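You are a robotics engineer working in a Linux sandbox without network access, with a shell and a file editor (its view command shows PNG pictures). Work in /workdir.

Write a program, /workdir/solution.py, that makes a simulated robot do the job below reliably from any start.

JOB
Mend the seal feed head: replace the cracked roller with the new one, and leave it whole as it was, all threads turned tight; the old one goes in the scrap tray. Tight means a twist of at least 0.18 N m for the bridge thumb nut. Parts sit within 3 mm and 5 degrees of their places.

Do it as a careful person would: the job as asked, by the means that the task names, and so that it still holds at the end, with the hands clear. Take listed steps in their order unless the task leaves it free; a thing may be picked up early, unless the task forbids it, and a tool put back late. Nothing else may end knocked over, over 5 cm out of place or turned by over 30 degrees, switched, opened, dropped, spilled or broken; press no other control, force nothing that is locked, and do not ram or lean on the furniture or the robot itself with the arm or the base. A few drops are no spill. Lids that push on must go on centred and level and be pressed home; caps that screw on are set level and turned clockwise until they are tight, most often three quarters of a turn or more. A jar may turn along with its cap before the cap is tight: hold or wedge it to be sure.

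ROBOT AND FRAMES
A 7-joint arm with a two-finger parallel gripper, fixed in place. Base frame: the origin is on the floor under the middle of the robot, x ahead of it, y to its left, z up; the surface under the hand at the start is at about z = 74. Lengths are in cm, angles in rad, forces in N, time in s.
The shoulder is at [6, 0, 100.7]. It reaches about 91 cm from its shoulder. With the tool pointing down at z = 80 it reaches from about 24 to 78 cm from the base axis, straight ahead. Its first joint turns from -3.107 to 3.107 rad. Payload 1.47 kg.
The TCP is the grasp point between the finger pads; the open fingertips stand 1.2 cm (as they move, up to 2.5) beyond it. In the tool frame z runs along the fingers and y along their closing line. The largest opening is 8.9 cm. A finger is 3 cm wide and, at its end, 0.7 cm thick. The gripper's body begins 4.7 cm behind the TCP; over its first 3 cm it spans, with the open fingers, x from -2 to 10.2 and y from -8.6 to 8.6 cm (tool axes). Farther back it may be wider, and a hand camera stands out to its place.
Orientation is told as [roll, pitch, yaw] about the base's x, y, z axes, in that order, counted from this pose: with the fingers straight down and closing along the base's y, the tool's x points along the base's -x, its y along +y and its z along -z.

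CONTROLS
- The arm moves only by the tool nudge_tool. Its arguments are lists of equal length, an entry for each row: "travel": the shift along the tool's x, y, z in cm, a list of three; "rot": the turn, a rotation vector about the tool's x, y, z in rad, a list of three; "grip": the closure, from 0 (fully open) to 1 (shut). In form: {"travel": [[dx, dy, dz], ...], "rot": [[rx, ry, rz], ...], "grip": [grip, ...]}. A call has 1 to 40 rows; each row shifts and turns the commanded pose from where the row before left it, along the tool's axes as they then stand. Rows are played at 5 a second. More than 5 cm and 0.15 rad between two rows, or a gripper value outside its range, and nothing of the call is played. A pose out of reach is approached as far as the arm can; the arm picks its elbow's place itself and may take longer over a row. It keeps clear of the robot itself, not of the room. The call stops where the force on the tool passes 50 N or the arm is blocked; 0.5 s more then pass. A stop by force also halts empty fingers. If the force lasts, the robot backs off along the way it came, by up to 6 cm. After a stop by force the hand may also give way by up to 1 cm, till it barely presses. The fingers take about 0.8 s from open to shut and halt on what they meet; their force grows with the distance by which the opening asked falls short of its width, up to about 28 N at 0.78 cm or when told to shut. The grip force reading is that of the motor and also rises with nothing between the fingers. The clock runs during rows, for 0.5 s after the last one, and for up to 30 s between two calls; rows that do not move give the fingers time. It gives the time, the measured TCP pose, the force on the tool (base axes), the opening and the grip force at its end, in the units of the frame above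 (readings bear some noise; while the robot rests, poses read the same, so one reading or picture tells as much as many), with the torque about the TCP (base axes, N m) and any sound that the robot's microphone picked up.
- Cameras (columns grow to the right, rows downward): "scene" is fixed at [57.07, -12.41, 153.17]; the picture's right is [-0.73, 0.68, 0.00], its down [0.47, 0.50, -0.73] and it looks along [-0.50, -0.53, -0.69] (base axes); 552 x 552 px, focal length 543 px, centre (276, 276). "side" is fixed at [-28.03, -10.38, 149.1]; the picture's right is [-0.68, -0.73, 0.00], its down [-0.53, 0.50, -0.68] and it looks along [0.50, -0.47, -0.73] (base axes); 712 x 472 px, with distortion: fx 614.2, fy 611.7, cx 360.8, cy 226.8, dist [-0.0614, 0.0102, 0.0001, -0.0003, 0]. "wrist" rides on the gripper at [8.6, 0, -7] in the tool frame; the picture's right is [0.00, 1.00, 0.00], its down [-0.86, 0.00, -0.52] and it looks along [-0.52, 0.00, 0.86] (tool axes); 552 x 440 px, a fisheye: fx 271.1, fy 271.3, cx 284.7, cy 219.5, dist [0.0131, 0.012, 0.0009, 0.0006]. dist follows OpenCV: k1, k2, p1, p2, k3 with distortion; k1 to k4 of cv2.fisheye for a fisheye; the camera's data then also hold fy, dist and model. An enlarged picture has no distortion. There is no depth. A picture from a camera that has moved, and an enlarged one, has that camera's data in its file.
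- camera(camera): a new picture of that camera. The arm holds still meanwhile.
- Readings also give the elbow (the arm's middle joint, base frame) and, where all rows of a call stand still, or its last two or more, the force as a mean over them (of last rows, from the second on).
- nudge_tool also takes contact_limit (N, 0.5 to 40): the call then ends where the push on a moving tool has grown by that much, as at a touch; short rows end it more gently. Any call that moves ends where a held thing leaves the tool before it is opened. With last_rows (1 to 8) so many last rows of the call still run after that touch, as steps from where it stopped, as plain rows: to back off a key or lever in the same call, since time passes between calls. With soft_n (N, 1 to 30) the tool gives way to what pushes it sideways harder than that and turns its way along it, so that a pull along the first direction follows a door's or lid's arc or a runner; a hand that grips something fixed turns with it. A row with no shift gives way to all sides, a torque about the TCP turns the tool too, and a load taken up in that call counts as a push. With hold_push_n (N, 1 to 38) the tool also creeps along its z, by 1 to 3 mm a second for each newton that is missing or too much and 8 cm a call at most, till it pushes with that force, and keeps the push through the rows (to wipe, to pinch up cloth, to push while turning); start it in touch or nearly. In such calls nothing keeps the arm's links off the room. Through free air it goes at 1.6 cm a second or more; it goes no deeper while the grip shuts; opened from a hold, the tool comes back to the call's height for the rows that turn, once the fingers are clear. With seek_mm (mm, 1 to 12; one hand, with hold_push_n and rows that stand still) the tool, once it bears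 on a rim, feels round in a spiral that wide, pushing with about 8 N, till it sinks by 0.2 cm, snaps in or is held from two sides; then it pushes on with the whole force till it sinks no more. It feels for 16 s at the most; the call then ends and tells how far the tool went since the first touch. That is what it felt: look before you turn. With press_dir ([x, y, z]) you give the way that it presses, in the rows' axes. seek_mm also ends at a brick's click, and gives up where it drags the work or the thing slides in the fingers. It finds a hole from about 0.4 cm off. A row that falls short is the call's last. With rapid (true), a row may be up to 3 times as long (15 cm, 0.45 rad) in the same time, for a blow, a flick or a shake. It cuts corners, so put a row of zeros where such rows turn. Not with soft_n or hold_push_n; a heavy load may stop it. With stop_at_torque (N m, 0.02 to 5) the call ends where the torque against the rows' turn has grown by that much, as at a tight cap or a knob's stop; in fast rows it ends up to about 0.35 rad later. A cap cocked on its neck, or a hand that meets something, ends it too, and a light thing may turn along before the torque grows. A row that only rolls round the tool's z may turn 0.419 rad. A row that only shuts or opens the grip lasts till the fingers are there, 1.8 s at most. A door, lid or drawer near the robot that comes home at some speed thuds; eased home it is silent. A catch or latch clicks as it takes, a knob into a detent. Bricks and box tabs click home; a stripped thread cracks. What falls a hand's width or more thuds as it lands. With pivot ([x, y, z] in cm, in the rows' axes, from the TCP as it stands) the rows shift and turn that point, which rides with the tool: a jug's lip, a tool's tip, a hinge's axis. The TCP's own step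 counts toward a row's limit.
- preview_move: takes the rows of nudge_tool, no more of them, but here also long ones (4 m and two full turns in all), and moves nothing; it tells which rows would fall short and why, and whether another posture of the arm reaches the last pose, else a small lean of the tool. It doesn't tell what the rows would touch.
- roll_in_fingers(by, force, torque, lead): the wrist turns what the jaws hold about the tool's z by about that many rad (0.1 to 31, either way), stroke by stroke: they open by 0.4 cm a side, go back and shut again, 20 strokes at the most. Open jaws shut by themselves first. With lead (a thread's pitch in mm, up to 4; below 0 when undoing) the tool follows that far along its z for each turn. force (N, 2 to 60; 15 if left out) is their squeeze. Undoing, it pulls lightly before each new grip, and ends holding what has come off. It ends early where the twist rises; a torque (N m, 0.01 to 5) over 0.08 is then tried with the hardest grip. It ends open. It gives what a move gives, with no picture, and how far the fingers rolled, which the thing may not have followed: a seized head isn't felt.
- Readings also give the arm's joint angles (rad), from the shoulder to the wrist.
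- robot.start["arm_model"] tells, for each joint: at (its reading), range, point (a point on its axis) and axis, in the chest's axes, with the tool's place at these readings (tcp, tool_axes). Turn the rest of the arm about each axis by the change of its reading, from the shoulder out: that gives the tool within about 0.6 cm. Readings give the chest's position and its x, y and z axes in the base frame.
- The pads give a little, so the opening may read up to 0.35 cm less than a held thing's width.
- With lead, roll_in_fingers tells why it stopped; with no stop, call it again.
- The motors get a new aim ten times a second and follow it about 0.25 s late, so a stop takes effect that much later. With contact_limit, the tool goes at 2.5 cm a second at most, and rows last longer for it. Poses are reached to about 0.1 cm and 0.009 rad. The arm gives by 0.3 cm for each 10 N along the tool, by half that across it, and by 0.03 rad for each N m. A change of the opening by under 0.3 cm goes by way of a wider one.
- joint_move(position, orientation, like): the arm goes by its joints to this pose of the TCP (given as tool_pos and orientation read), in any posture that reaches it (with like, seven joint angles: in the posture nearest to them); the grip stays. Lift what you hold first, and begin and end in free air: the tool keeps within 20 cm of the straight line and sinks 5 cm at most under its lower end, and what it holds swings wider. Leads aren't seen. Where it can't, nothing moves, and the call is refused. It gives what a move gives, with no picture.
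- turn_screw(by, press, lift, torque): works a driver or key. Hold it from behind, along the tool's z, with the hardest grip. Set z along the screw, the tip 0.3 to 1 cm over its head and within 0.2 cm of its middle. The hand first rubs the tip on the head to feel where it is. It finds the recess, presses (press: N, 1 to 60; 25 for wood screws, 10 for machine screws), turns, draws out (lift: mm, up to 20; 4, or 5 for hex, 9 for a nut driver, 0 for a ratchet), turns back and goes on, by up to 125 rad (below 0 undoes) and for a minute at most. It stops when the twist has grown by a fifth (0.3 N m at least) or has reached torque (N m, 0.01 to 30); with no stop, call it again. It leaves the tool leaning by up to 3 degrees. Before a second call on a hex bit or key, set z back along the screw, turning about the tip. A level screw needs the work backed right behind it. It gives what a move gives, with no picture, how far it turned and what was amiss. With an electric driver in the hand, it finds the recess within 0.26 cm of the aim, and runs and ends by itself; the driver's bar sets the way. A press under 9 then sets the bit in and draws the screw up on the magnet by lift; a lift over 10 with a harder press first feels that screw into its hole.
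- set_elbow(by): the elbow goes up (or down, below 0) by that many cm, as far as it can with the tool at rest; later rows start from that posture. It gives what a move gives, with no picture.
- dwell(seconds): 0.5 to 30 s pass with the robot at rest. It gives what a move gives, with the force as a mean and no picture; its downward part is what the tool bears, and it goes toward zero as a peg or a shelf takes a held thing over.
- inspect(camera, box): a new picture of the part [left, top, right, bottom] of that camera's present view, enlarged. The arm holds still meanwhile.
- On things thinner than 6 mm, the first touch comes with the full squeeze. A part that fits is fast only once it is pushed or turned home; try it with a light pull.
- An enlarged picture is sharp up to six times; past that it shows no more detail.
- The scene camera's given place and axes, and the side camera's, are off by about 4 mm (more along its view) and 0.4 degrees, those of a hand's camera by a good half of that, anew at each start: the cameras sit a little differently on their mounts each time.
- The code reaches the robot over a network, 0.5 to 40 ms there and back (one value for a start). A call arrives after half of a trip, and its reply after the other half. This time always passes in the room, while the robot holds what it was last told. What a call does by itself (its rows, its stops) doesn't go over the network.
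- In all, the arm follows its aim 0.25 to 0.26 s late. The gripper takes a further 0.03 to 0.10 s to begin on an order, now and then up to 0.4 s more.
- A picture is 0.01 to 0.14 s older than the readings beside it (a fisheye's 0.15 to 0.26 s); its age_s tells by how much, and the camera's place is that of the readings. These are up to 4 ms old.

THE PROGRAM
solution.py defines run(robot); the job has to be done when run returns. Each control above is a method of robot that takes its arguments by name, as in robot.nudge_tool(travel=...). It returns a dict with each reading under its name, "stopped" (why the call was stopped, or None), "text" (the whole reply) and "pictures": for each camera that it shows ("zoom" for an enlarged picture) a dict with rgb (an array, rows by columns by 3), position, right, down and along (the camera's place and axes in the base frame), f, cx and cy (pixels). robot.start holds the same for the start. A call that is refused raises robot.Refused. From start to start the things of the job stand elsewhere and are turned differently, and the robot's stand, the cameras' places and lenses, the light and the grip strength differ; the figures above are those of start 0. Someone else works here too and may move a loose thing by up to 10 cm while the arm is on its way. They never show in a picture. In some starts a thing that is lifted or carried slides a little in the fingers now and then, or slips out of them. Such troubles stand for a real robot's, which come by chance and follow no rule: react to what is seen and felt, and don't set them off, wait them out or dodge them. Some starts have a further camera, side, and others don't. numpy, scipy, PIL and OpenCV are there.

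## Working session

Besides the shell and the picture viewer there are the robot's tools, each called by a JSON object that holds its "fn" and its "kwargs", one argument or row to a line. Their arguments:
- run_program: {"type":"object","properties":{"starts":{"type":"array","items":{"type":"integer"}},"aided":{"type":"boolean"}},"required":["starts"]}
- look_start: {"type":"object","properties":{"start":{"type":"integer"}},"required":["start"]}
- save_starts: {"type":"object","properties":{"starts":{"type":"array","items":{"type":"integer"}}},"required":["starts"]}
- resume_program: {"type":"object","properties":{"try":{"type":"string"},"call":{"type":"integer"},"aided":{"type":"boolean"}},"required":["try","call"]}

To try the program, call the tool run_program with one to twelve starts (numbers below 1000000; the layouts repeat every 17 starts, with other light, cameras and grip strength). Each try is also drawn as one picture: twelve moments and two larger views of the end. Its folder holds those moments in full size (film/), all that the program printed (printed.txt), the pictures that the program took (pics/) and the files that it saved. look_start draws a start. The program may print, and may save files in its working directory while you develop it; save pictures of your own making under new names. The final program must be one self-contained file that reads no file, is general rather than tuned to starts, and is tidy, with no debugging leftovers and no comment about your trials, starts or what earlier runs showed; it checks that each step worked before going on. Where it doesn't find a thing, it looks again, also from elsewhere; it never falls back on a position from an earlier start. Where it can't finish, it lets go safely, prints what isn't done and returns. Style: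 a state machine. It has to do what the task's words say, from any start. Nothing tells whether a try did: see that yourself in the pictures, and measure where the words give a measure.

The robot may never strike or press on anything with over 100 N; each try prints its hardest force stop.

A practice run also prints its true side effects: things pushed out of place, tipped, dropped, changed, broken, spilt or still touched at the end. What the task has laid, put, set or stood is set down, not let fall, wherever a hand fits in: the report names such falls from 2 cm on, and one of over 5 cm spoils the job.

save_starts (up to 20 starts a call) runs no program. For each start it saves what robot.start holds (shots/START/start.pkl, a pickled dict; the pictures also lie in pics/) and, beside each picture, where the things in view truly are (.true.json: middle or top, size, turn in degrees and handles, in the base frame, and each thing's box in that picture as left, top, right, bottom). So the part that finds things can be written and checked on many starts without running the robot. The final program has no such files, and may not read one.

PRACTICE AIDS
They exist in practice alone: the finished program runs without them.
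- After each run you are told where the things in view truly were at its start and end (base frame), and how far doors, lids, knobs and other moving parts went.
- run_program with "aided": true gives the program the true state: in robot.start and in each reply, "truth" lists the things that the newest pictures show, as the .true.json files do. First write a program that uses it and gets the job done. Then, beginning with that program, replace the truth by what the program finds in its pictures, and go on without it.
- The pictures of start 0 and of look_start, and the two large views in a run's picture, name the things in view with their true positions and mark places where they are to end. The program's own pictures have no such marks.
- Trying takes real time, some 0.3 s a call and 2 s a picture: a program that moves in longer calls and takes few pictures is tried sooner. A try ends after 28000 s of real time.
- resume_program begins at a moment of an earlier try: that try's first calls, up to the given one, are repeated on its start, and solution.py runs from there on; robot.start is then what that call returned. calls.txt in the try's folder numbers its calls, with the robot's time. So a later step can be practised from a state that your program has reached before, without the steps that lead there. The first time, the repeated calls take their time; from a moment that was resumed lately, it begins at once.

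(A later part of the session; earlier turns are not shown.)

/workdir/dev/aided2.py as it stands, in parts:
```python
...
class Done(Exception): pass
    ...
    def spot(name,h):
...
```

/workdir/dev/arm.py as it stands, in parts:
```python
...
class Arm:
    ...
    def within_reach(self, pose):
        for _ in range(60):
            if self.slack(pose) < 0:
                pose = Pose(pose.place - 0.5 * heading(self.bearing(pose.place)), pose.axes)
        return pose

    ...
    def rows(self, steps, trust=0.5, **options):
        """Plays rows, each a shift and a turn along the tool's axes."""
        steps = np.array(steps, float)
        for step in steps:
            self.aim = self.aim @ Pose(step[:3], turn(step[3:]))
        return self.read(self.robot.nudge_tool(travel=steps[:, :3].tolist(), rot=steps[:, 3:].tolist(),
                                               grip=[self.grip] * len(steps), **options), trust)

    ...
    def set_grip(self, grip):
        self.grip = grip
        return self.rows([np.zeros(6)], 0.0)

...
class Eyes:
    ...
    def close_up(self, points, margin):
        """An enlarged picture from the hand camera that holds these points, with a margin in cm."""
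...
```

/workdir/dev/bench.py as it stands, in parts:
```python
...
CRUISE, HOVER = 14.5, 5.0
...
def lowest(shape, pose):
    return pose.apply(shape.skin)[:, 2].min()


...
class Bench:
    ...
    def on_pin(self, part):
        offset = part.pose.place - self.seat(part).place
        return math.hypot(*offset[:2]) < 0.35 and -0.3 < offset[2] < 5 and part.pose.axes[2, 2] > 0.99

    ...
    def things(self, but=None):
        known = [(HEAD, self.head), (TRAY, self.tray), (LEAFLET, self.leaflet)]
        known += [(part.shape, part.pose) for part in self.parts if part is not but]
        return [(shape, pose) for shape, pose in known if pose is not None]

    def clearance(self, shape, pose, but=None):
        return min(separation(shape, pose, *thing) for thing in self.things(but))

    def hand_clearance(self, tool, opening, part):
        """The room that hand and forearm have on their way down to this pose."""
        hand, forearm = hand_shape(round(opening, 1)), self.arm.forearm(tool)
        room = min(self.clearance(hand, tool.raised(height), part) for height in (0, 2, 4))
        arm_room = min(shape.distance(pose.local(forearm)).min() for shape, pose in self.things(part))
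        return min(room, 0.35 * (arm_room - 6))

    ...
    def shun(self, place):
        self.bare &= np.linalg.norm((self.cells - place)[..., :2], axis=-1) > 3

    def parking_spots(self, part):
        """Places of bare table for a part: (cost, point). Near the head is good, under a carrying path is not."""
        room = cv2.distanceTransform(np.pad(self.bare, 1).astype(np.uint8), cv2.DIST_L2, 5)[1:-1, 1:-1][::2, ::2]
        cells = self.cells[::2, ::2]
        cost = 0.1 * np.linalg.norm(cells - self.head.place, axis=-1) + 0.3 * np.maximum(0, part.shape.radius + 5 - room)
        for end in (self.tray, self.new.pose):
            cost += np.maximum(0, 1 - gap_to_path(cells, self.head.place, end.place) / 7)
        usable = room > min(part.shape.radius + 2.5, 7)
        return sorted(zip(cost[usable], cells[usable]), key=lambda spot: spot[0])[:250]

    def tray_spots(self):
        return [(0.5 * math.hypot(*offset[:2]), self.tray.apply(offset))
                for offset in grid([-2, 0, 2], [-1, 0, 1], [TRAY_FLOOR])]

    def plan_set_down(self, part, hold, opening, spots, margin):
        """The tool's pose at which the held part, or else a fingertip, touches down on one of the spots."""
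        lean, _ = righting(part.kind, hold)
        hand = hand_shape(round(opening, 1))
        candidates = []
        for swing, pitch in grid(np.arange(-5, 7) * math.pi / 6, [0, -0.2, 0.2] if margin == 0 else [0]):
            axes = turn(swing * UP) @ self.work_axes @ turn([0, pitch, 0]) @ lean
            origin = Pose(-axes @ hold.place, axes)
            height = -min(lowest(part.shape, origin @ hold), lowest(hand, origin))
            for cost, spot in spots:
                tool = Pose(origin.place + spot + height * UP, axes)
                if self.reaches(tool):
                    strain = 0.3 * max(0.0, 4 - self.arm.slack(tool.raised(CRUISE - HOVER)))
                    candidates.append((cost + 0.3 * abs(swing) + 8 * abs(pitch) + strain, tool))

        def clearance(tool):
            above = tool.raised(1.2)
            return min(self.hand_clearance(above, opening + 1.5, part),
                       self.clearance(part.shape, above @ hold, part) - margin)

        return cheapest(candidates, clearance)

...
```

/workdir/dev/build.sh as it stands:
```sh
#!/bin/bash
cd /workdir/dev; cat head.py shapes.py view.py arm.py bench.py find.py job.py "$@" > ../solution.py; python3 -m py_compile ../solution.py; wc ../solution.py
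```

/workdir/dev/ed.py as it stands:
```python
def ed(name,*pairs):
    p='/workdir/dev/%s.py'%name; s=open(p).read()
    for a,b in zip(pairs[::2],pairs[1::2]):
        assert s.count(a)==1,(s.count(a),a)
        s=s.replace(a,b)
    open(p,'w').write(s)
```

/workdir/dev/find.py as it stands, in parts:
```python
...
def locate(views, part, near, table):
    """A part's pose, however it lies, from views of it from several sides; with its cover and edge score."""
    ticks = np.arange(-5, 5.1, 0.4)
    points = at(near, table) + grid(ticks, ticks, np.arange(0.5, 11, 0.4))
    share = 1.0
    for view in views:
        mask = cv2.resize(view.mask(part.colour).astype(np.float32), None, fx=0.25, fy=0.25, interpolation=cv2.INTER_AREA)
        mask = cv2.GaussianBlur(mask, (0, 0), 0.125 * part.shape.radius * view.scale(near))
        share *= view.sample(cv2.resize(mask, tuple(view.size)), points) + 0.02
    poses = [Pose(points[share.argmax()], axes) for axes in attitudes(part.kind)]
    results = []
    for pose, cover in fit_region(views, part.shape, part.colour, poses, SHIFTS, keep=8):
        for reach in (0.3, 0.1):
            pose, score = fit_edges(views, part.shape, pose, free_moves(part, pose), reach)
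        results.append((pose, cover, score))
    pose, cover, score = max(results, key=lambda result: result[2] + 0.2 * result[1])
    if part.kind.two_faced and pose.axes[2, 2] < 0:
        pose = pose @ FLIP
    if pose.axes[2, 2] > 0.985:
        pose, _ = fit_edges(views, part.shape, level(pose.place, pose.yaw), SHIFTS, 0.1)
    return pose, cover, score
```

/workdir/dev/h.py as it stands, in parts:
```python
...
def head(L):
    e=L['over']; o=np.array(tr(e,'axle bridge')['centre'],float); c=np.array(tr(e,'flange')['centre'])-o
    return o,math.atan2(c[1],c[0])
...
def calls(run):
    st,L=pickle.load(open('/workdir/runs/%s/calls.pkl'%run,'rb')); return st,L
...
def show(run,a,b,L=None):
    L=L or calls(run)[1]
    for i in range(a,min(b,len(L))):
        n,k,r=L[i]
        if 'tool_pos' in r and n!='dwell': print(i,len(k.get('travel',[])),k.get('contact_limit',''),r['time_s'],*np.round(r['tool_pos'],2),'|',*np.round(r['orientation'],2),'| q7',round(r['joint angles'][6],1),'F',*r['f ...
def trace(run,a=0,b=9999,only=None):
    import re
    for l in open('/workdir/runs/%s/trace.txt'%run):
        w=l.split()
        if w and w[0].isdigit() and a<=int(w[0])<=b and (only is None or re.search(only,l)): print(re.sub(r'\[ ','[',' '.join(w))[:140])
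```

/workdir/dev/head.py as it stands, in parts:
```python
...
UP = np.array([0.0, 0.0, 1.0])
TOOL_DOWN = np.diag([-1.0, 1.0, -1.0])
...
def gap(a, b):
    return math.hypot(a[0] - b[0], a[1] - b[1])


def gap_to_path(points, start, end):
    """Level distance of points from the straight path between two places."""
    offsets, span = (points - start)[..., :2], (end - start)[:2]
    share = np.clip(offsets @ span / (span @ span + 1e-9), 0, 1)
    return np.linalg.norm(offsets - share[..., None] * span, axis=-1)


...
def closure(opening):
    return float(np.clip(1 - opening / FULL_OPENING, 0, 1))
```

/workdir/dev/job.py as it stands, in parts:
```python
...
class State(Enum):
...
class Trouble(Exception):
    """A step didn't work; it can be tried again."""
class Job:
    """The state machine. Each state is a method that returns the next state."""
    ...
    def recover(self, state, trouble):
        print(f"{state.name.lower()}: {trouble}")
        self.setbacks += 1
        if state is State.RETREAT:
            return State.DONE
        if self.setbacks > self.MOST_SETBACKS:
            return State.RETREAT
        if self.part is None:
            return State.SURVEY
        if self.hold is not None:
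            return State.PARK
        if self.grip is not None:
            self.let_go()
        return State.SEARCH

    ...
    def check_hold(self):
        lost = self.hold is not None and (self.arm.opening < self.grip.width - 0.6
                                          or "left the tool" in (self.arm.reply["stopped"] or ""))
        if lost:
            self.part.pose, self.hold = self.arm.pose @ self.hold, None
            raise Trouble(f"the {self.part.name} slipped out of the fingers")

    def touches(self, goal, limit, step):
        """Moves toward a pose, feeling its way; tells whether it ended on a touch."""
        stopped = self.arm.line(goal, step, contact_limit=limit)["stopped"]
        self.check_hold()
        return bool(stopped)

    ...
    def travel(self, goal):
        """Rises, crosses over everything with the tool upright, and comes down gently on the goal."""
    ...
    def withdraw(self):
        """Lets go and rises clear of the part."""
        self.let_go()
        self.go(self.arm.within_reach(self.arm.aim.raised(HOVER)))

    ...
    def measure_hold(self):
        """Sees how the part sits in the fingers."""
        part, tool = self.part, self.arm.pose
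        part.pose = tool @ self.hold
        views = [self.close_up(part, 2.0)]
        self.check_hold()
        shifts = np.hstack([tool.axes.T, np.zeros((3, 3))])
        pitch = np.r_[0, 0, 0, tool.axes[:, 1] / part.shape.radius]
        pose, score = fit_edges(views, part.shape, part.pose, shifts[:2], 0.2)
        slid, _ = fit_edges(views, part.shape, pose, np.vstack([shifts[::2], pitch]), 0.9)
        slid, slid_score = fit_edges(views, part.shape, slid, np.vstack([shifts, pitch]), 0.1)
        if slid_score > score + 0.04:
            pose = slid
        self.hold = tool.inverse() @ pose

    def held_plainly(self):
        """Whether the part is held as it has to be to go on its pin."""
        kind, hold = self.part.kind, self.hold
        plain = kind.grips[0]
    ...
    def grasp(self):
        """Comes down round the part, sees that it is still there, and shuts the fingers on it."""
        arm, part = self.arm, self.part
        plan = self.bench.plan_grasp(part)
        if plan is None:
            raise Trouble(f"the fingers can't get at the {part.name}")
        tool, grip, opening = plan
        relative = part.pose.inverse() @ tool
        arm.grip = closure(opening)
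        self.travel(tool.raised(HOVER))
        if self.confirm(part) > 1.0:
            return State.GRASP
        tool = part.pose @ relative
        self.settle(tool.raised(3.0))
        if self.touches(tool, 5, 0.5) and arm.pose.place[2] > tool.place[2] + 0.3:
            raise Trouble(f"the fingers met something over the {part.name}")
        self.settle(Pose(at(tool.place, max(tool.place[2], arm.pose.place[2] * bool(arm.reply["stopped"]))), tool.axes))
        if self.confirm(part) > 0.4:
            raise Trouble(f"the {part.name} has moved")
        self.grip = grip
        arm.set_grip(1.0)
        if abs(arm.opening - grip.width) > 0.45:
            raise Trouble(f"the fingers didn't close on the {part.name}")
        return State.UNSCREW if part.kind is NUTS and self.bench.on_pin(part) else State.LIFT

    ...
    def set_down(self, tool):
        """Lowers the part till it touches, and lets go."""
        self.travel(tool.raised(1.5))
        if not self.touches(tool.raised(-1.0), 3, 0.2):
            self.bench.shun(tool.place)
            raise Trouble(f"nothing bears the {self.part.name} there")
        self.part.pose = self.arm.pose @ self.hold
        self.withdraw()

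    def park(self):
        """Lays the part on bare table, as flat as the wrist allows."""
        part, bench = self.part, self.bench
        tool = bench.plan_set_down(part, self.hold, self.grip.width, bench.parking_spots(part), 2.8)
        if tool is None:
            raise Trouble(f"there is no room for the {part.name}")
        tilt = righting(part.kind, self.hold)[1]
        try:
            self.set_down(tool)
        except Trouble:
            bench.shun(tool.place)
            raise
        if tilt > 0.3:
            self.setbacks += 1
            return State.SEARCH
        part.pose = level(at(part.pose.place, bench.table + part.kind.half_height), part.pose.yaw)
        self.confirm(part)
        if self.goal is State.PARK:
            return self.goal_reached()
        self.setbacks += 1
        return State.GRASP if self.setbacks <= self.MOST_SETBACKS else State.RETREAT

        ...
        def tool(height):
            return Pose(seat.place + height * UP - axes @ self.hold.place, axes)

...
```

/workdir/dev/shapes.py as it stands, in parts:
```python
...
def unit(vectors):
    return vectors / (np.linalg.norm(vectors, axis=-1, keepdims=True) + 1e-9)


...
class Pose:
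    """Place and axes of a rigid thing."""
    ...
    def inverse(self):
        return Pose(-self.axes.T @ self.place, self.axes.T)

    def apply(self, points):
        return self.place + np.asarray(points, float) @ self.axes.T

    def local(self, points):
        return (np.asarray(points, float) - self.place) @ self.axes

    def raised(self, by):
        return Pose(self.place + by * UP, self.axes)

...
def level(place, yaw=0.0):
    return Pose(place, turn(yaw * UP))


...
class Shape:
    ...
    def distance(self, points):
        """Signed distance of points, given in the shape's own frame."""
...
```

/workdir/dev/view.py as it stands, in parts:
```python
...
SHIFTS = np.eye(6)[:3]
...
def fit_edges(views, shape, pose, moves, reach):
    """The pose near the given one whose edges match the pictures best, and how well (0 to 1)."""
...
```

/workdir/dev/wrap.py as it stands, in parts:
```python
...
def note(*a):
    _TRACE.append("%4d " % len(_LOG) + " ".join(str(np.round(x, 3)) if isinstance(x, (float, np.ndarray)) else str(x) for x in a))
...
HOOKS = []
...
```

```bash
cd /workdir/dev; python3 - <<'E'
from h import *
r='014_start7'; st,L=calls(r)
show(r,256,259,L); show(r,290,326,L); trace(r,250,316,only='edges')
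for i in (253,283,287,298,303,311,314):
    if 'truth' in L[i][2]: print(i,[(t['centre'],t['tilt']) for t in L[i][2]['truth'] if t['name']=='new roller'])
print(L[256][2]['text'][-420:])
E
```

```text
256 7 5 414.9 23.06 -77.23 77.55 | -0.0 0.3 1.84 | q7 -0.2 F -1.2 0.6 0.6 o 6.72 row 7: the force on the tool changed by a
257 2  415.9 22.9 -76.19 80.7 | -0.0 0.3 1.84 | q7 -0.2 F -0.8 0.3 0.8 o 6.72 
258 3  417.2 22.68 -75.63 88.42 | -0.0 0.3 1.84 | q7 -0.2 F 0.2 0.3 1.2 o 6.72 
290 5  496.0 27.02 -66.94 88.99 | -0.0 0.0 2.36 | q7 -0.6 F -0.3 0.2 -0.7 o 4.95 
291 6  497.8 12.68 -69.65 88.95 | 0.0 0.0 2.1 | q7 -0.5 F -0.2 0.6 -0.7 o 4.95 
292 5  499.3 13.14 -75.1 89.18 | 0.0 0.45 2.1 | q7 -0.7 F -0.1 0.0 -2.3 o 4.95 
293 22 5 504.3 13.2 -75.21 78.49 | 0.0 0.45 2.1 | q7 -0.8 F -0.1 -0.4 -0.6 o 4.95 
294 13 3 507.0 13.09 -75.25 76.97 | 0.0 0.45 2.1 | q7 -0.8 F 0.7 0.0 0.5 o 4.95 row 11: the force on the tool changed by 
295 1  508.0 13.09 -75.24 76.96 | 0.0 0.45 2.1 | q7 -0.8 F 0.1 0.4 -0.8 o 6.51 
296 3  509.1 13.04 -75.33 81.91 | 0.0 0.45 2.1 | q7 -0.8 F 0.3 0.2 0.7 o 6.51 
299 3  512.1 12.98 -75.16 88.6 | 0.0 0.46 2.09 | q7 -0.8 F -0.4 -1.4 0.2 o 6.7 
300 5  513.7 12.52 -69.78 88.49 | 0.0 0.0 2.1 | q7 -0.5 F 0.9 -0.3 0.3 o 6.7 
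301 5  515.2 12.56 -69.6 88.49 | 0.0 0.0 2.62 | q7 -1.0 F -0.2 -0.5 0.2 o 6.7 
302 4  516.6 12.98 -74.02 88.38 | -0.0 0.3 2.62 | q7 -1.1 F -0.2 -0.1 -0.3 o 6.7 
303 14 5 519.9 13.03 -74.98 81.96 | -0.0 0.3 2.62 | q7 -1.2 F -0.2 0.1 0.1 o 6.7 
306 4  522.8 12.96 -75.06 79.86 | 0.0 0.3 2.63 | q7 -1.2 F -0.9 0.6 -0.2 o 6.7 
307 7 5 524.7 13.05 -75.01 76.8 | 0.0 0.3 2.63 | q7 -1.2 F 0.6 -0.3 -0.1 o 6.7 
308 2  525.6 13.02 -75.0 76.81 | -0.0 0.31 2.62 | q7 -1.2 F 0.4 -0.1 -0.7 o 6.7 
311 1  528.9 13.0 -75.02 76.84 | -0.0 0.31 2.62 | q7 -1.2 F 0.5 0.4 0.0 o 5.0 
312 6 15 530.8 12.92 -75.03 79.84 | -0.0 0.31 2.62 | q7 -1.2 F -0.3 -0.7 -0.5 o 5.0 
315 3  544.1 12.94 -74.45 82.89 | -0.0 0.31 2.62 | q7 -1.2 F 0.3 -0.2 0.2 o 5.0 
316 4  545.4 12.97 -74.14 88.96 | -0.0 0.3 2.62 | q7 -1.1 F -1.0 -0.4 -1.2 o 5.0 
317 4  546.8 12.48 -69.65 89.03 | 0.0 -0.0 2.62 | q7 -1.0 F -0.1 -0.1 -0.4 o 5.0 
318 11  549.5 39.22 -61.58 88.89 | 0.0 -0.0 2.62 | q7 -0.6 F 0.5 -0.3 -0.6 o 5.0 
319 4  550.8 40.88 -64.91 88.84 | -0.0 0.31 2.62 | q7 -0.7 F 0.6 -0.5 -0.8 o 5.0 
320 22 5 556.1 40.97 -64.88 78.58 | -0.0 0.31 2.62 | q7 -0.8 F -0.2 -1.1 -0.1 o 4.92 row 22: the force on the tool changed by 
321 5  575.6 41.02 -64.84 88.8 | -0.0 0.31 2.62 | q7 -0.7 F 0.0 -0.2 -1.9 o 4.92 
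322 4  577.0 39.32 -61.83 89.01 | 0.0 -0.0 2.62 | q7 -0.6 F -0.8 -0.7 -1.0 o 4.92 
323 13  580.1 8.85 -44.99 88.87 | -0.0 -0.0 -3.14 | q7 -1.5 F -1.1 -1.0 -0.8 o 4.92 
324 4  581.4 8.98 -44.91 88.97 | -0.0 0.31 -3.14 | q7 -1.9 F 0.2 0.9 -1.1 o 4.92 
325 22 5 586.9 9.19 -44.99 78.57 | -0.0 0.31 -3.14 | q7 -2.1 F 0.4 0.3 0.5 o 4.92 row 22: the force on the tool changed by 
254 edges 2 0.4 [23.033 -77.114 75.19 ] d [-0.16 -0.172 0. ] up 1.000 0.562
254 edges 2 0.4 [23.035 -77.114 75.19 ] d [0.042 -0.022 0. ] up 1.000 0.562
279 edges 2 0.4 [29.941 -76.148 75.132] d [-0.058 -0.036 0. ] up 1.000 0.526
279 edges 2 0.4 [29.941 -76.148 75.132] d [0.042 -0.036 0. ] up 1.000 0.526
284 edges 2 0.4 [29.989 -76.126 75.132] d [0.048 0.022 0. ] up 1.000 0.566
284 edges 2 0.4 [29.989 -76.126 75.132] d [0.048 0.022 0. ] up 1.000 0.566
288 edges 2 0.2 [29.983 -76.133 78.182] d [0.038 0.038 0. ] up 1.000 0.577
288 edges 3 0.9 [29.985 -76.136 78.257] d [0.002 -0.003 0.075] up 1.000 0.584
288 edges 4 0.1 [29.988 -76.133 78.257] d [0.003 0.003 0. ] up 1.000 0.586
299 edges 2 0.4 [12.992 -75.011 75.19 ] d [-0.018 -0.016 0. ] up 1.000 0.519
299 edges 2 0.4 [12.992 -75.011 75.19 ] d [-0.018 -0.016 0. ] up 1.000 0.519
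306 edges 2 0.4 [12.944 -75.001 75.19 ] d [-0.048 0.01 0. ] up 1.000 0.521
306 edges 2 0.4 [12.944 -75.001 75.19 ] d [-0.048 0.01 0. ] up 1.000 0.521
311 edges 2 0.4 [13.014 -74.995 75.19 ] d [0.07 0.006 0. ] up 1.000 0.556
311 edges 2 0.4 [13.014 -74.995 75.19 ] d [-0.03 0.006 0. ] up 1.000 0.556
315 edges 2 0.2 [12.928 -74.996 78.157] d [0.007 0.031 -0.003] up 1.000 0.598
315 edges 3 0.9 [12.925 -74.994 78.149] d [-0.003 0.002 -0.008] up 1.000 0.598
315 edges 4 0.1 [12.927 -74.996 78.154] d [0.002 -0.001 0.005] up 1.000 0.598
253 [([23.0, -77.1, 75.2], 0)]
283 [([30.0, -76.2, 75.2], 0)]
287 [([30.0, -76.2, 78.2], 0)]
298 [([13.0, -75.0, 75.2], 0)]
303 [([13.0, -75.0, 75.2], 0)]
311 [([13.0, -75.0, 75.2], 0)]
314 [([12.9, -75.0, 78.2], 0)]
grip_force: 0.1
joint angles: [-1.271, 1.33, -0.284, 0.59, 0.342, 0.948, -0.155]
elbow: [13.4, -28.73, 102.85]
joints allow a turn about the tool's z of: [3.316, -3.142]
chest position: [-0.01, 0.01, 100.71]
chest axes: [[1.0, 0.0, 0.0], [0.0, 1.0, 0.0], [0.0, 0.0, 1.0]]
stopped in row 7: the force on the tool changed by as much as was asked; the commanded pose now lies on the row's line, as far along as the tool got
```

```bash
cd /workdir/dev; python3 - <<'E'
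from h import *
r='014_start7'; st,L=calls(r)
show(r,329,335,L)
for i in range(312,334):
    if 'truth' in L[i][2]: print(i,L[i][2].get('opening'),[(t['centre'],t['tilt']) for t in L[i][2]['truth'] if t['name']=='new roller'],L[i][2].get('ft_torque'),L[i][2].get('heard',''))
E
```

```text
329 4  613.2 41.01 -45.0 88.98 | 0.0 0.31 -3.14 | q7 -1.2 F -0.8 -0.3 -0.7 o 4.92 
330 22 5 618.5 40.95 -45.07 78.6 | 0.0 0.31 -3.14 | q7 -1.3 F 0.0 0.1 0.6 o 4.92 row 22: the force on the tool changed by 
331 16 3 619.5 40.91 -44.97 78.59 | 0.0 0.31 -3.14 | q7 -1.3 F -0.3 0.4 1.3 o 4.92 row 2: the force on the tool changed by a
332 1  620.4 41.01 -44.96 78.56 | 0.0 0.31 -3.14 | q7 -1.3 F -0.8 -0.4 -0.4 o 6.47 
333 6  622.2 40.83 -44.87 98.02 | 0.0 0.31 -3.14 | q7 -1.2 F -0.2 -0.3 0.2 o 6.47 
312 5.0 [([12.9, -75.0, 78.2], 0)] [-0.01, 0.01, -0.01] 
313 5.0 [([12.9, -75.0, 78.2], 0)] [0.0, 0.01, 0.01] 
314 None [([12.9, -75.0, 78.2], 0)] None 
315 5.0 [([12.9, -74.4, 81.3], 0)] [0.03, -0.02, 0.02] 
316 5.0 [([12.9, -74.1, 87.3], 0)] [-0.01, -0.02, -0.02] 
317 5.0 [([12.0, -69.4, 87.5], 18)] [0.01, -0.01, -0.01] 
318 5.0 [([38.8, -61.3, 87.3], 18)] [-0.01, 0.0, 0.03] 
319 5.0 [([40.9, -64.9, 87.2], 0)] [0.02, -0.05, -0.01] 
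320 4.92 [([40.8, -64.8, 75.2], 0)] [0.01, -0.05, 0.0] 
321 4.92 [([40.9, -64.8, 85.4], 0)] [0.0, 0.0, 0.01] 
322 4.92 [([38.3, -61.2, 85.8], 18)] [0.02, -0.03, -0.02] 
323 4.92 [([7.7, -45.0, 85.7], 18)] [0.0, -0.03, 0.03] 
324 4.92 [([8.9, -44.9, 85.6], 0)] [-0.01, 0.02, 0.02] 
325 4.92 [([9.1, -45.0, 75.2], 0)] [0.04, -0.02, -0.04] 
326 4.92 [([9.0, -44.9, 85.7], 0)] [0.0, -0.04, 0.01] 
327 4.92 [([8.1, -45.0, 85.8], 17)] [-0.03, -0.05, -0.01] 
328 4.92 [([39.8, -45.1, 85.9], 17)] [0.0, -0.02, 0.01] 
329 4.92 [([40.9, -45.0, 85.6], 0)] [0.0, -0.03, 0.0] 
330 4.92 [([40.9, -45.1, 75.2], 0)] [0.05, 0.04, 0.0] 
331 4.92 [([40.8, -45.0, 75.2], 0)] [0.0, 0.01, -0.01] 
332 6.47 [([40.8, -45.0, 75.2], 0)] [-0.03, -0.01, -0.01] 
333 6.47 [([40.8, -45.0, 75.2], 0)] [0.02, 0.02, 0.01] 
```

```bash
cd /workdir/dev; python3 - <<'E'
from ed import ed
ed('bench','''        cells = self.cells[::2, ::2]
        cost = 0.1 * np.linalg.norm(cells - self.head.place, axis=-1) + 0.3 * np.maximum(0, part.shape.radius + 5 - room)
        for end in (self.tray, self.new.pose):
            cost += np.maximum(0, 1 - gap_to_path(cells, self.head.place, end.place) / 7)
        usable = room > min(part.shape.radius + 2.5, 7)
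        return sorted(zip(cost[usable], cells[usable]), key=lambda spot: spot[0])[:250]
''','''        cells = self.cells[::2, ::2]
        for shape, pose in self.things(part):
            room = np.minimum(room, shape.distance(pose.local(cells + UP)))
        cost = 0.1 * np.linalg.norm(cells - self.head.place, axis=-1)
        cost += 0.3 * np.maximum(0, part.shape.radius + 5 - room)
        for end in (self.tray, self.new.pose):
            cost += np.maximum(0, 1 - gap_to_path(cells, self.head.place, end.place) / 7)
        usable = room > min(part.shape.radius + 3.5, 6.5)
        slack = [self.arm.slack(Pose(cell + CRUISE * UP, TOOL_DOWN)) for cell in cells[usable]]
        spots = [(price + 0.3 * max(0.0, 4 - left), cell)
                 for price, left, cell in zip(cost[usable], slack, cells[usable]) if left > 0]
        return sorted(spots, key=lambda spot: spot[0])[:150]
''',
'''                    strain = 0.3 * max(0.0, 4 - self.arm.slack(tool.raised(CRUISE - HOVER)))
                    candidates.append((cost + 0.3 * abs(swing) + 8 * abs(pitch) + strain, tool))''',
'''                    candidates.append((cost + 0.3 * abs(swing) + 8 * abs(pitch), tool))''',
'''            return min(self.hand_clearance(above, opening + 1.5, part),
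                       self.clearance(part.shape, above @ hold, part) - margin)
''','''            room = self.clearance(part.shape, above @ hold, part) - margin
            return min(room, self.hand_clearance(above, opening + 1.5, part)) if room > 0 else room
''')
ed('find','''    if pose.axes[2, 2] > 0.985:''','''    if part.pose is not None and pose.axes[:, 0] @ part.pose.axes[:, 0] < 0:
        pose = pose @ level(0 * UP, math.pi)
    if pose.axes[2, 2] > 0.985:''')
ed('job','''        if self.hold is not None:
            return State.PARK
        if self.grip''','''        if self.hold is not None:
            return State.LIFT
        if self.grip''',
'''        part.pose = tool @ self.hold
        views = [self.close_up(part, 2.0)]
        self.check_hold()
        shifts = np.hstack([tool.axes.T, np.zeros((3, 3))])
        pitch = np.r_[0, 0, 0, tool.axes[:, 1] / part.shape.radius]
        pose, score = fit_edges(views, part.shape, part.pose, shifts[:2], 0.2)
        slid, _ = fit_edges(views, part.shape, pose, np.vstack([shifts[::2], pitch]), 0.9)
        slid, slid_score = fit_edges(views, part.shape, slid, np.vstack([shifts, pitch]), 0.1)
        if slid_score > score + 0.04:
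            pose = slid
        self.hold = tool.inverse() @ pose
''','''        part.pose = tool @ self.hold
        views = [self.close_up(part, 2.5)]
        self.check_hold()
        shifts = np.hstack([tool.axes.T, np.zeros((3, 3))])
        pitch = np.r_[0, 0, 0, tool.axes[:, 1] / part.shape.radius]
        pose, score = fit_edges(views, part.shape, part.pose, shifts[:2], 0.2)
        score += 0.04
        sunk, _ = fit_edges(views, part.shape, pose.raised(-1.0), SHIFTS[2:], 1.5)
        for guess, reach in ((pose, 0.9), (sunk, 0.3)):
            slid, _ = fit_edges(views, part.shape, guess, np.vstack([shifts[::2], pitch]), reach)
            slid, slid_score = fit_edges(views, part.shape, slid, np.vstack([shifts, pitch]), 0.1)
            if slid_score > score:
                pose, score = slid, slid_score
        part.pose, self.hold = pose, tool.inverse() @ pose
''',
'''        arm, part = self.arm, self.part
        hold = arm.pose.inverse() @ part.pose
        self.hold = Pose(hold.place * [1, self.grip.point[2] != 0 and abs(hold.axes[1, 2]) > 0.1, 1], hold.axes)
        rise = max(self.bench.table + part.kind.pin_top + 0.8 - lowest(part.shape, part.pose), 1.0)
        if self.touches(arm.aim.raised(rise if self.bench.on_pin(part) else 3.0), 15, 0.5):
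            self.hold = None
            raise Trouble(f"the {part.name} is caught")
        self.measure_hold()
''','''        arm, part = self.arm, self.part
        fresh = self.hold is None
        if fresh:
            hold = arm.pose.inverse() @ part.pose
            self.hold = Pose(hold.place - [0, hold.apply(self.grip.point)[1], 0], hold.axes)
        part.pose = arm.pose @ self.hold
        rise = self.bench.table + part.kind.pin_top + 1.0 - lowest(part.shape, part.pose)
        goal = arm.within_reach(arm.aim.raised(max(rise, 1.0) if self.bench.on_pin(part) else 3.0))
        if self.touches(goal, 15, 0.5):
            self.hold = None
            raise Trouble(f"the {part.name} is caught")
        self.measure_hold()
        if not fresh:
            return State.PARK
''',
'''        self.travel(tool.raised(1.5))
        if not self.touches(tool.raised(-1.0), 3, 0.2):
            self.bench.shun(tool.place)
            raise Trouble(f"nothing bears the {self.part.name} there")
        self.part.pose = self.arm.pose @ self.hold
        self.withdraw()
''','''        arm, part = self.arm, self.part
        expected = lowest(part.shape, tool @ self.hold)
        self.travel(tool.raised(3.5))
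        self.touches(tool.raised(-1.0), 3, 0.25)
        if arm.pose.place[2] > tool.place[2] + 0.5:
            self.measure_hold()
        part.pose = arm.pose @ self.hold
        if not -0.7 < lowest(part.shape, part.pose) - expected < 0.6:
            self.bench.shun(tool.place)
            raise Trouble(f"the {part.name} doesn't touch down where it should")
        self.withdraw()
''',
'''        try:
            self.set_down(tool)
        except Trouble:
            bench.shun(tool.place)
            raise
''','''        self.set_down(tool)
''')
E
cat > drop.py <<'E'
Job.MOST_SETBACKS = 7
def _drops(job):
    rng = np.random.default_rng(int(abs(job.robot.start["tool_pos"][0] * 100 + job.eyes.first_views[0].origin[0] * 1000)))
    left = {p.name: 1 for p in job.bench.parts}
    go = job.go
    def dropping(goal):
        if job.hold is not None and left[job.part.name] and gap(goal.place, job.arm.pose.place) > 6 and rng.random() < 0.6:
            left[job.part.name] -= 1
            share = rng.uniform(0.1, 0.9)
            go(Pose(job.arm.pose.place + share * (goal.place - job.arm.pose.place), job.arm.aim.axes))
            note("DROP", job.part.name, job.bench.head.local((job.arm.pose @ job.hold).place))
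            job.arm.grip = closure(job.grip.width + 1.2)
            job.arm.rows([[*(1.5 * job.arm.pose.axes.T @ unit(goal.place - job.arm.pose.place)), 0, 0, 0]] * 2)
            job.arm.set_grip(1.0); job.check_hold()
        go(goal)
    job.go = dropping
HOOKS.append(_drops)
def _quick(self):
    self.goals = self.goals[:-1] if len(self.goals) == 1 else self.goals
    return _next(self)
_next = Job.next
Job.next = _quick
E
python3 t_plan.py; ./build.sh wrap.py drop.py
```

```text
7 5s (0,12|p0.0 0.0 c3.2) (8,12|p0.0 0.0 c3.7) (-6,26|p0.0 0.0 c8.5) (-8,16|p0.0 0.0 c3.6) (0,0|p0.0 0.0 c1.5) [0.45 6.7 c1.6] [0.00 3.8 c2.6] [0.00 4.1 c8.2] [0.00 4.2 c2.8] [0.00 4.2 c2.8]
8 5s (-0,-12|p0.0 0.0 c1.3) (14,-8|p0.0 0.0 c1.6) (28,-2|p0.0 0.0 c1.4) (-18,-12|p0.0 0.0 c1.8) (0,0|p0.2 -1.0 c1.4) [0.00 6.7 c1.6] [0.00 3.8 c1.6] [0.00 4.1 c1.1] [0.00 4.2 c1.1] [0.00 4.2 c1.4]
12 5s (-0,-12|p0.0 0.0 c2.1) (-8,-12|p0.0 0.0 c2.2) (24,-2|p0.0 0.0 c1.9) (18,-10|p0.0 0.0 c1.9) (0,0|p0.0 -1.0 c1.2) [0.00 6.7 c1.3] [0.00 3.8 c1.6] [0.00 4.1 c1.7] [0.00 4.2 c1.8] [0.00 4.2 c1.9]
16 4s (-0,12|p0.0 0.0 c3.2) (-8,12|p0.0 0.0 c3.7) (16,16|p0.0 0.0 c7.0) (14,8|p0.0 0.0 c3.3) (0,0|p0.0 -0.5 c1.8) [0.30 6.7 c1.8] [0.00 3.8 c3.2] [0.00 4.1 c6.7] [0.00 4.2 c2.8] [0.00 4.2 c2.8]
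 1675  8730 78214 ../solution.py
```

```bash
cd /workdir/dev; python3 - <<'E'
from ed import ed
ed('bench','np.maximum(0, part.shape.radius + 5 - room)','np.maximum(0, min(part.shape.radius + 5, 9) - room)')
E
./build.sh wrap.py drop.py
```

```text
 1675  8731 78222 ../solution.py
```

{"fn": "run_program", "kwargs": {
  "starts": [1,2,3,4,5,6,7,9],
  "aided": true
}}

```text
start 1: the program ran to its end; ended at 1166 s after 666 calls; force stops 0; side effects: none; picture: runs/015_start1/film.png
truly, at the start (base frame, cm): new roller middle [74.2, -11.0, 75.2], turned -103.0 degrees; knurled feed roller middle [65.0, 12.5, 79.3], turned -90.0 degrees; guide flange middle [65.0, 17.5, 80.5], turned -90.0 degrees; axle bridge middle [65.0, 15.0, 81.8], turned -90.0 degrees; bridge thumb nut middle [65.0, 22.8, 83.1], turned -90.0 degrees; bridge thumb nut middle [65.0, 7.2, 83.1], turned -90.0 degrees; cracked roller middle [65.0, 17.5, 78.7], turned -90.0 degrees; scrap top [58.0, -11.1, 74.4], turned -59.0 degrees; scrap tray middle [58.0, -11.1, 75.5], turned -59.0 degrees
truly, at the end (base frame, cm): new roller middle [65.0, 17.5, 78.7], turned -103.0 degrees; knurled feed roller middle [65.0, 12.5, 79.3], turned -90.0 degrees; guide flange middle [64.9, 17.6, 80.5], turned 77.0 degrees; axle bridge middle [64.9, 15.1, 81.8], turned -90.0 degrees; bridge thumb nut middle [65.0, 22.8, 83.1], turned 4.0 degrees; bridge thumb nut middle [53.0, 7.1, 74.8], turned 36.0 degrees; cracked roller middle [58.1, -11.5, 75.6], turned -120.0 degrees; scrap top [58.0, -11.1, 74.4], turned -59.0 degrees; scrap tray middle [58.0, -11.1, 75.5], turned -59.0 degrees
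park: the second nut slipped out of the fingers
park: the bridge slipped out of the fingers
mount: the flange slipped out of the fingers
The feed head is mended.
END goals left 0 t 1164.9 calls 666 cpu 309

start 2: the program ran to its end; ended at 1136 s after 644 calls; force stops 0; side effects: none; picture: runs/015_start2/film.png
truly, at the start (base frame, cm): new roller middle [53.4, 14.2, 75.2], turned -178.0 degrees; knurled feed roller middle [65.0, 17.5, 79.3], turned -90.0 degrees; guide flange middle [65.0, 22.5, 80.5], turned -90.0 degrees; axle bridge middle [65.0, 20.0, 81.8], turned -90.0 degrees; bridge thumb nut middle [65.0, 27.8, 83.1], turned -90.0 degrees; bridge thumb nut middle [65.0, 12.2, 83.1], turned -90.0 degrees; cracked roller middle [65.0, 22.5, 78.7], turned -90.0 degrees; scrap top [50.4, -7.8, 74.4], turned -121.0 degrees
truly, at the end (base frame, cm): new roller middle [65.0, 22.5, 78.7], turned 122.0 degrees; knurled feed roller middle [65.0, 17.5, 79.3], turned -90.0 degrees; guide flange middle [65.0, 22.6, 80.5], turned -91.0 degrees; axle bridge middle [65.0, 20.0, 81.8], turned -89.0 degrees; bridge thumb nut middle [65.0, 27.8, 83.1], turned -16.0 degrees; bridge thumb nut middle [55.2, 32.2, 74.8], turned -27.0 degrees; cracked roller middle [50.2, -8.3, 75.6], turned -84.0 degrees; scrap top [50.4, -7.8, 74.4], turned -121.0 degrees; scrap tray middle [50.4, -7.8, 75.5], turned -121.0 degrees
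park: the second nut slipped out of the fingers
scrap: the cracked roller slipped out of the fingers
mount: the new roller slipped out of the fingers
mount: the flange slipped out of the fingers
mount: the bridge slipped out of the fingers
The feed head is mended.
END goals left 0 t 1136.0 calls 644 cpu 324

start 3: the program ran to its end; ended at 1747 s after 638 calls; force stops 0; side effects: fh nut1 on the floor; picture: runs/015_start3/film.png
truly, at the start (base frame, cm): new roller middle [72.4, 8.7, 75.2], turned -90.0 degrees; knurled feed roller middle [65.0, 22.5, 79.3], turned -90.0 degrees; guide flange middle [65.0, 27.5, 80.5], turned -90.0 degrees; axle bridge middle [65.0, 25.0, 81.8], turned -90.0 degrees; bridge thumb nut middle [65.0, 32.8, 83.1], turned -90.0 degrees; bridge thumb nut middle [65.0, 17.2, 83.1], turned -90.0 degrees; cracked roller middle [65.0, 27.5, 78.7], turned -90.0 degrees; scrap top [53.9, -1.5, 74.4], turned -56.0 degrees; scrap tray middle [53.9, -1.5, 75.5], turned -56.0 degrees
truly, at the end (base frame, cm): new roller middle [72.4, 8.7, 75.2], turned -90.0 degrees; knurled feed roller middle [65.0, 22.5, 79.3], turned -90.0 degrees; guide flange middle [65.0, 27.5, 80.5], turned -90.0 degrees; axle bridge middle [65.0, 25.0, 81.8], turned -90.0 degrees; bridge thumb nut middle [53.0, 25.0, 74.8], turned -162.0 degrees; bridge thumb nut middle [29.8, -0.3, 1.1], turned 53.0 degrees; cracked roller middle [65.0, 27.5, 78.7], turned -90.0 degrees; scrap top [53.9, -1.5, 74.4], turned -56.0 degrees; scrap tray middle [53.9, -1.5, 75.5], turned -56.0 degrees
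park: the second nut slipped out of the fingers
grasp: the fingers can't get at the second nut
search: the hand didn't get through (out of reach)
grasp: the fingers can't get at the second nut
grasp: the fingers can't get at the second nut
grasp: the fingers can't get at the second nut
grasp: the fingers can't get at the second nut
grasp: the fingers can't get at the second nut
Not done: take off the second nut, take off the bridge, take off the flange, scrap the cracked roller, fit the new roller, fit the flange, fit the bridge, fit the first nut, fit the second nut.
END goals left 9 t 1746.7 calls 638 cpu 902

start 4: the program ran to its end; ended at 742 s after 418 calls; force stops 0; side effects: fh scrap tipped; fh scrap is still touched; fh scrap does not stay where it was left; picture: runs/015_start4/film.png
truly, at the start (base frame, cm): new roller middle [66.6, -32.3, 75.2], turned -12.0 degrees; knurled feed roller middle [65.0, -2.5, 79.3], turned -90.0 degrees; guide flange middle [65.0, 2.5, 80.5], turned -90.0 degrees; axle bridge middle [65.0, 0.0, 81.8], turned -90.0 degrees; bridge thumb nut middle [65.0, 7.8, 83.1], turned -90.0 degrees; bridge thumb nut middle [65.0, -7.8, 83.1], turned -90.0 degrees; cracked roller middle [65.0, 2.5, 78.7], turned -90.0 degrees; scrap top [65.1, -19.3, 74.4], turned 77.0 degrees; scrap tray middle [65.1, -19.3, 75.5], turned 77.0 degrees
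truly, at the end (base frame, cm): new roller middle [66.6, -32.3, 75.2], turned -12.0 degrees; knurled feed roller middle [65.0, -2.5, 79.3], turned -90.0 degrees; guide flange middle [69.0, 17.9, 74.6], turned -90.0 degrees; axle bridge middle [51.0, 10.1, 74.5], turned -120.0 degrees; bridge thumb nut middle [51.0, 0.4, 74.8], turned 142.0 degrees; bridge thumb nut middle [53.0, -8.2, 74.8], turned 162.0 degrees; cracked roller middle [44.1, -14.8, 89.7], turned 179.0 degrees; scrap top [48.2, -16.6, 94.1], turned 10.0 degrees; scrap tray middle [48.0, -15.5, 94.1], turned 10.0 degrees
measure: the views of the bridge disagree
park: the bridge slipped out of the fingers
scrap: the cracked roller slipped out of the fingers
scrap: the hand can't get into the tray
park: the cracked roller doesn't touch down where it should
park: the cracked roller doesn't touch down where it should
park: the cracked roller doesn't touch down where it should
park: the cracked roller doesn't touch down where it should
park: the cracked roller doesn't touch down where it should
park: the cracked roller doesn't touch down where it should
Not done: scrap the cracked roller, fit the new roller, fit the flange, fit the bridge, fit the first nut, fit the second nut.
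END goals left 6 t 742.0 calls 418 cpu 175

start 5: the program ran to its end; ended at 1419 s after 788 calls; force stops 0; side effects: none; picture: runs/015_start5/film.png
truly, at the start (base frame, cm): new roller middle [63.7, 6.8, 75.2], turned -125.0 degrees; knurled feed roller middle [65.0, 17.5, 79.3], turned -90.0 degrees; guide flange middle [65.0, 22.5, 80.5], turned -90.0 degrees; axle bridge middle [65.0, 20.0, 81.8], turned -90.0 degrees; bridge thumb nut middle [65.0, 27.8, 83.1], turned -90.0 degrees; bridge thumb nut middle [65.0, 12.2, 83.1], turned -90.0 degrees; cracked roller middle [65.0, 22.5, 78.7], turned -90.0 degrees; scrap top [48.6, 2.7, 74.4], turned -71.0 degrees; scrap tray middle [48.6, 2.7, 75.5], turned -71.0 degrees
truly, at the end (base frame, cm): new roller middle [64.9, 22.5, 78.7], turned -92.0 degrees; knurled feed roller middle [65.0, 17.4, 79.3], turned -88.0 degrees; guide flange middle [65.0, 22.5, 80.5], turned -91.0 degrees; axle bridge middle [64.9, 20.1, 81.8], turned -90.0 degrees; bridge thumb nut middle [65.0, 27.8, 83.1], turned 105.0 degrees; bridge thumb nut middle [51.8, 28.4, 75.2], turned -99.0 degrees; cracked roller middle [48.6, 2.7, 75.6], turned -120.0 degrees; scrap top [48.6, 2.7, 74.4], turned -71.0 degrees; scrap tray middle [48.6, 2.7, 75.5], turned -71.0 degrees
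park: the first nut slipped out of the fingers
grasp: the first nut isn't where it was
park: the bridge slipped out of the fingers
park: the flange slipped out of the fingers
mount: the new roller slipped out of the fingers
search: the new roller isn't to be found
grasp: the first nut isn't where it was
The feed head is mended.
END goals left 0 t 1417.9 calls 788 cpu 412

start 6: the program ran to its end; ended at 826 s after 457 calls; force stops 0; side effects: none; picture: runs/015_start6/film.png
truly, at the start (base frame, cm): new roller middle [3.4, -66.7, 75.2], turned 46.0 degrees; knurled feed roller middle [27.5, -60.0, 79.3], turned -180.0 degrees; guide flange middle [32.5, -60.0, 80.5], turned 180.0 degrees; axle bridge middle [30.0, -60.0, 81.8], turned -180.0 degrees; bridge thumb nut middle [37.8, -60.0, 83.1], turned -180.0 degrees; bridge thumb nut middle [22.2, -60.0, 83.1], turned -180.0 degrees; cracked roller middle [32.5, -60.0, 78.7], turned 180.0 degrees; scrap top [5.0, -52.4, 74.4], turned -174.0 degrees; scrap tray middle [5.0, -52.4, 75.5], turned -174.0 degrees
truly, at the end (base frame, cm): new roller middle [3.4, -66.7, 75.2], turned 46.0 degrees; knurled feed roller middle [27.5, -60.0, 79.3], turned -180.0 degrees; guide flange middle [20.0, -48.0, 74.6], turned 180.0 degrees; axle bridge middle [21.9, -40.1, 74.5], turned -179.0 degrees; bridge thumb nut middle [29.1, -48.1, 74.8], turned -135.0 degrees; bridge thumb nut middle [36.7, -48.0, 74.8], turned -58.0 degrees; cracked roller middle [4.0, -40.0, 75.2], turned -93.0 degrees; scrap top [1.4, -49.4, 74.4], turned -91.0 degrees; scrap tray middle [1.4, -49.4, 75.5], turned -91.0 degrees
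park: the second nut slipped out of the fingers
park: the bridge slipped out of the fingers
scrap: the cracked roller slipped out of the fingers
scrap: the hand can't get into the tray
park: the cracked roller doesn't touch down where it should
park: the cracked roller doesn't touch down where it should
park: the cracked roller doesn't touch down where it should
park: the cracked roller doesn't touch down where it should
park: the cracked roller doesn't touch down where it should
park: the cracked roller doesn't touch down where it should
Not done: scrap the cracked roller, fit the new roller, fit the flange, fit the bridge, fit the first nut, fit the second nut.
END goals left 6 t 826.3 calls 457 cpu 236

start 7: the program ran to its end; ended at 798 s after 384 calls; force stops 0; side effects: none; picture: runs/015_start7/film.png
truly, at the start (base frame, cm): new roller middle [23.0, -77.1, 75.2], turned 93.0 degrees; knurled feed roller middle [22.5, -65.0, 79.3], turned -180.0 degrees; guide flange middle [27.5, -65.0, 80.5], turned 180.0 degrees; axle bridge middle [25.0, -65.0, 81.8], turned -180.0 degrees; bridge thumb nut middle [32.8, -65.0, 83.1], turned -180.0 degrees; bridge thumb nut middle [17.2, -65.0, 83.1], turned -180.0 degrees; cracked roller middle [27.5, -65.0, 78.7], turned 180.0 degrees; scrap top [7.9, -60.5, 74.4], turned 56.0 degrees
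truly, at the end (base frame, cm): new roller middle [23.0, -77.1, 75.2], turned 93.0 degrees; knurled feed roller middle [22.5, -65.0, 79.3], turned 179.0 degrees; guide flange middle [27.5, -65.0, 80.5], turned 180.0 degrees; axle bridge middle [25.0, -65.0, 81.8], turned 180.0 degrees; bridge thumb nut middle [25.5, -53.2, 74.8], turned 122.0 degrees; bridge thumb nut middle [27.3, -58.1, 74.8], turned 106.0 degrees; cracked roller middle [27.5, -65.0, 78.7], turned 180.0 degrees; scrap top [7.9, -60.5, 74.4], turned 56.0 degrees; scrap tray middle [7.9, -60.5, 75.5], turned 56.0 degrees; leaflet middle [27.0, -96.6, 87.3], turned -177.0 degrees
park: the first nut slipped out of the fingers
park: the second nut slipped out of the fingers
grasp: the second nut isn't where it was
grasp: the second nut isn't where it was
grasp: the second nut isn't where it was
grasp: the second nut isn't where it was
grasp: the second nut isn't where it was
grasp: the second nut isn't where it was
grasp: the second nut isn't where it was
Not done: take off the second nut, take off the bridge, take off the flange, scrap the cracked roller, fit the new roller, fit the flange, fit the bridge, fit the first nut, fit the second nut.
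END goals left 9 t 797.7 calls 384 cpu 345

start 9: the program ran to its end; ended at 1434 s after 800 calls; force stops 0; side effects: none; picture: runs/015_start9/film.png
truly, at the start (base frame, cm): new roller middle [66.4, 6.0, 75.2], turned -56.0 degrees; knurled feed roller middle [65.0, 17.5, 79.3], turned -90.0 degrees; guide flange middle [65.0, 22.5, 80.5], turned -90.0 degrees; axle bridge middle [65.0, 20.0, 81.8], turned -90.0 degrees; bridge thumb nut middle [65.0, 27.8, 83.1], turned -90.0 degrees; bridge thumb nut middle [65.0, 12.2, 83.1], turned -90.0 degrees; cracked roller middle [65.0, 22.5, 78.7], turned -90.0 degrees; scrap top [48.4, -2.1, 74.4], turned -87.0 degrees; scrap tray middle [48.4, -2.1, 75.5], turned -87.0 degrees
truly, at the end (base frame, cm): new roller middle [65.0, 22.6, 78.7], turned -41.0 degrees; knurled feed roller middle [65.0, 17.5, 79.3], turned -90.0 degrees; guide flange middle [65.0, 22.5, 80.5], turned 56.0 degrees; axle bridge middle [65.0, 20.0, 81.8], turned -90.0 degrees; bridge thumb nut middle [65.0, 27.8, 83.1], turned 36.0 degrees; bridge thumb nut middle [53.0, 28.0, 74.8], turned -29.0 degrees; cracked roller middle [48.3, -2.5, 75.6], turned -150.0 degrees; scrap top [48.4, -2.1, 74.4], turned -87.0 degrees; scrap tray middle [48.4, -2.1, 75.5], turned -87.0 degrees; leaflet middle [88.4, 12.0, 87.3], turned -80.0 degrees
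park: the first nut slipped out of the fingers
park: the bridge slipped out of the fingers
park: the flange slipped out of the fingers
grasp: the flange isn't where it was
lift: the flange is caught
lift: the flange is caught
lift: the flange is caught
park: the flange slipped out of the fingers
The feed head is mended.
END goals left 0 t 1433.7 calls 800 cpu 417
```

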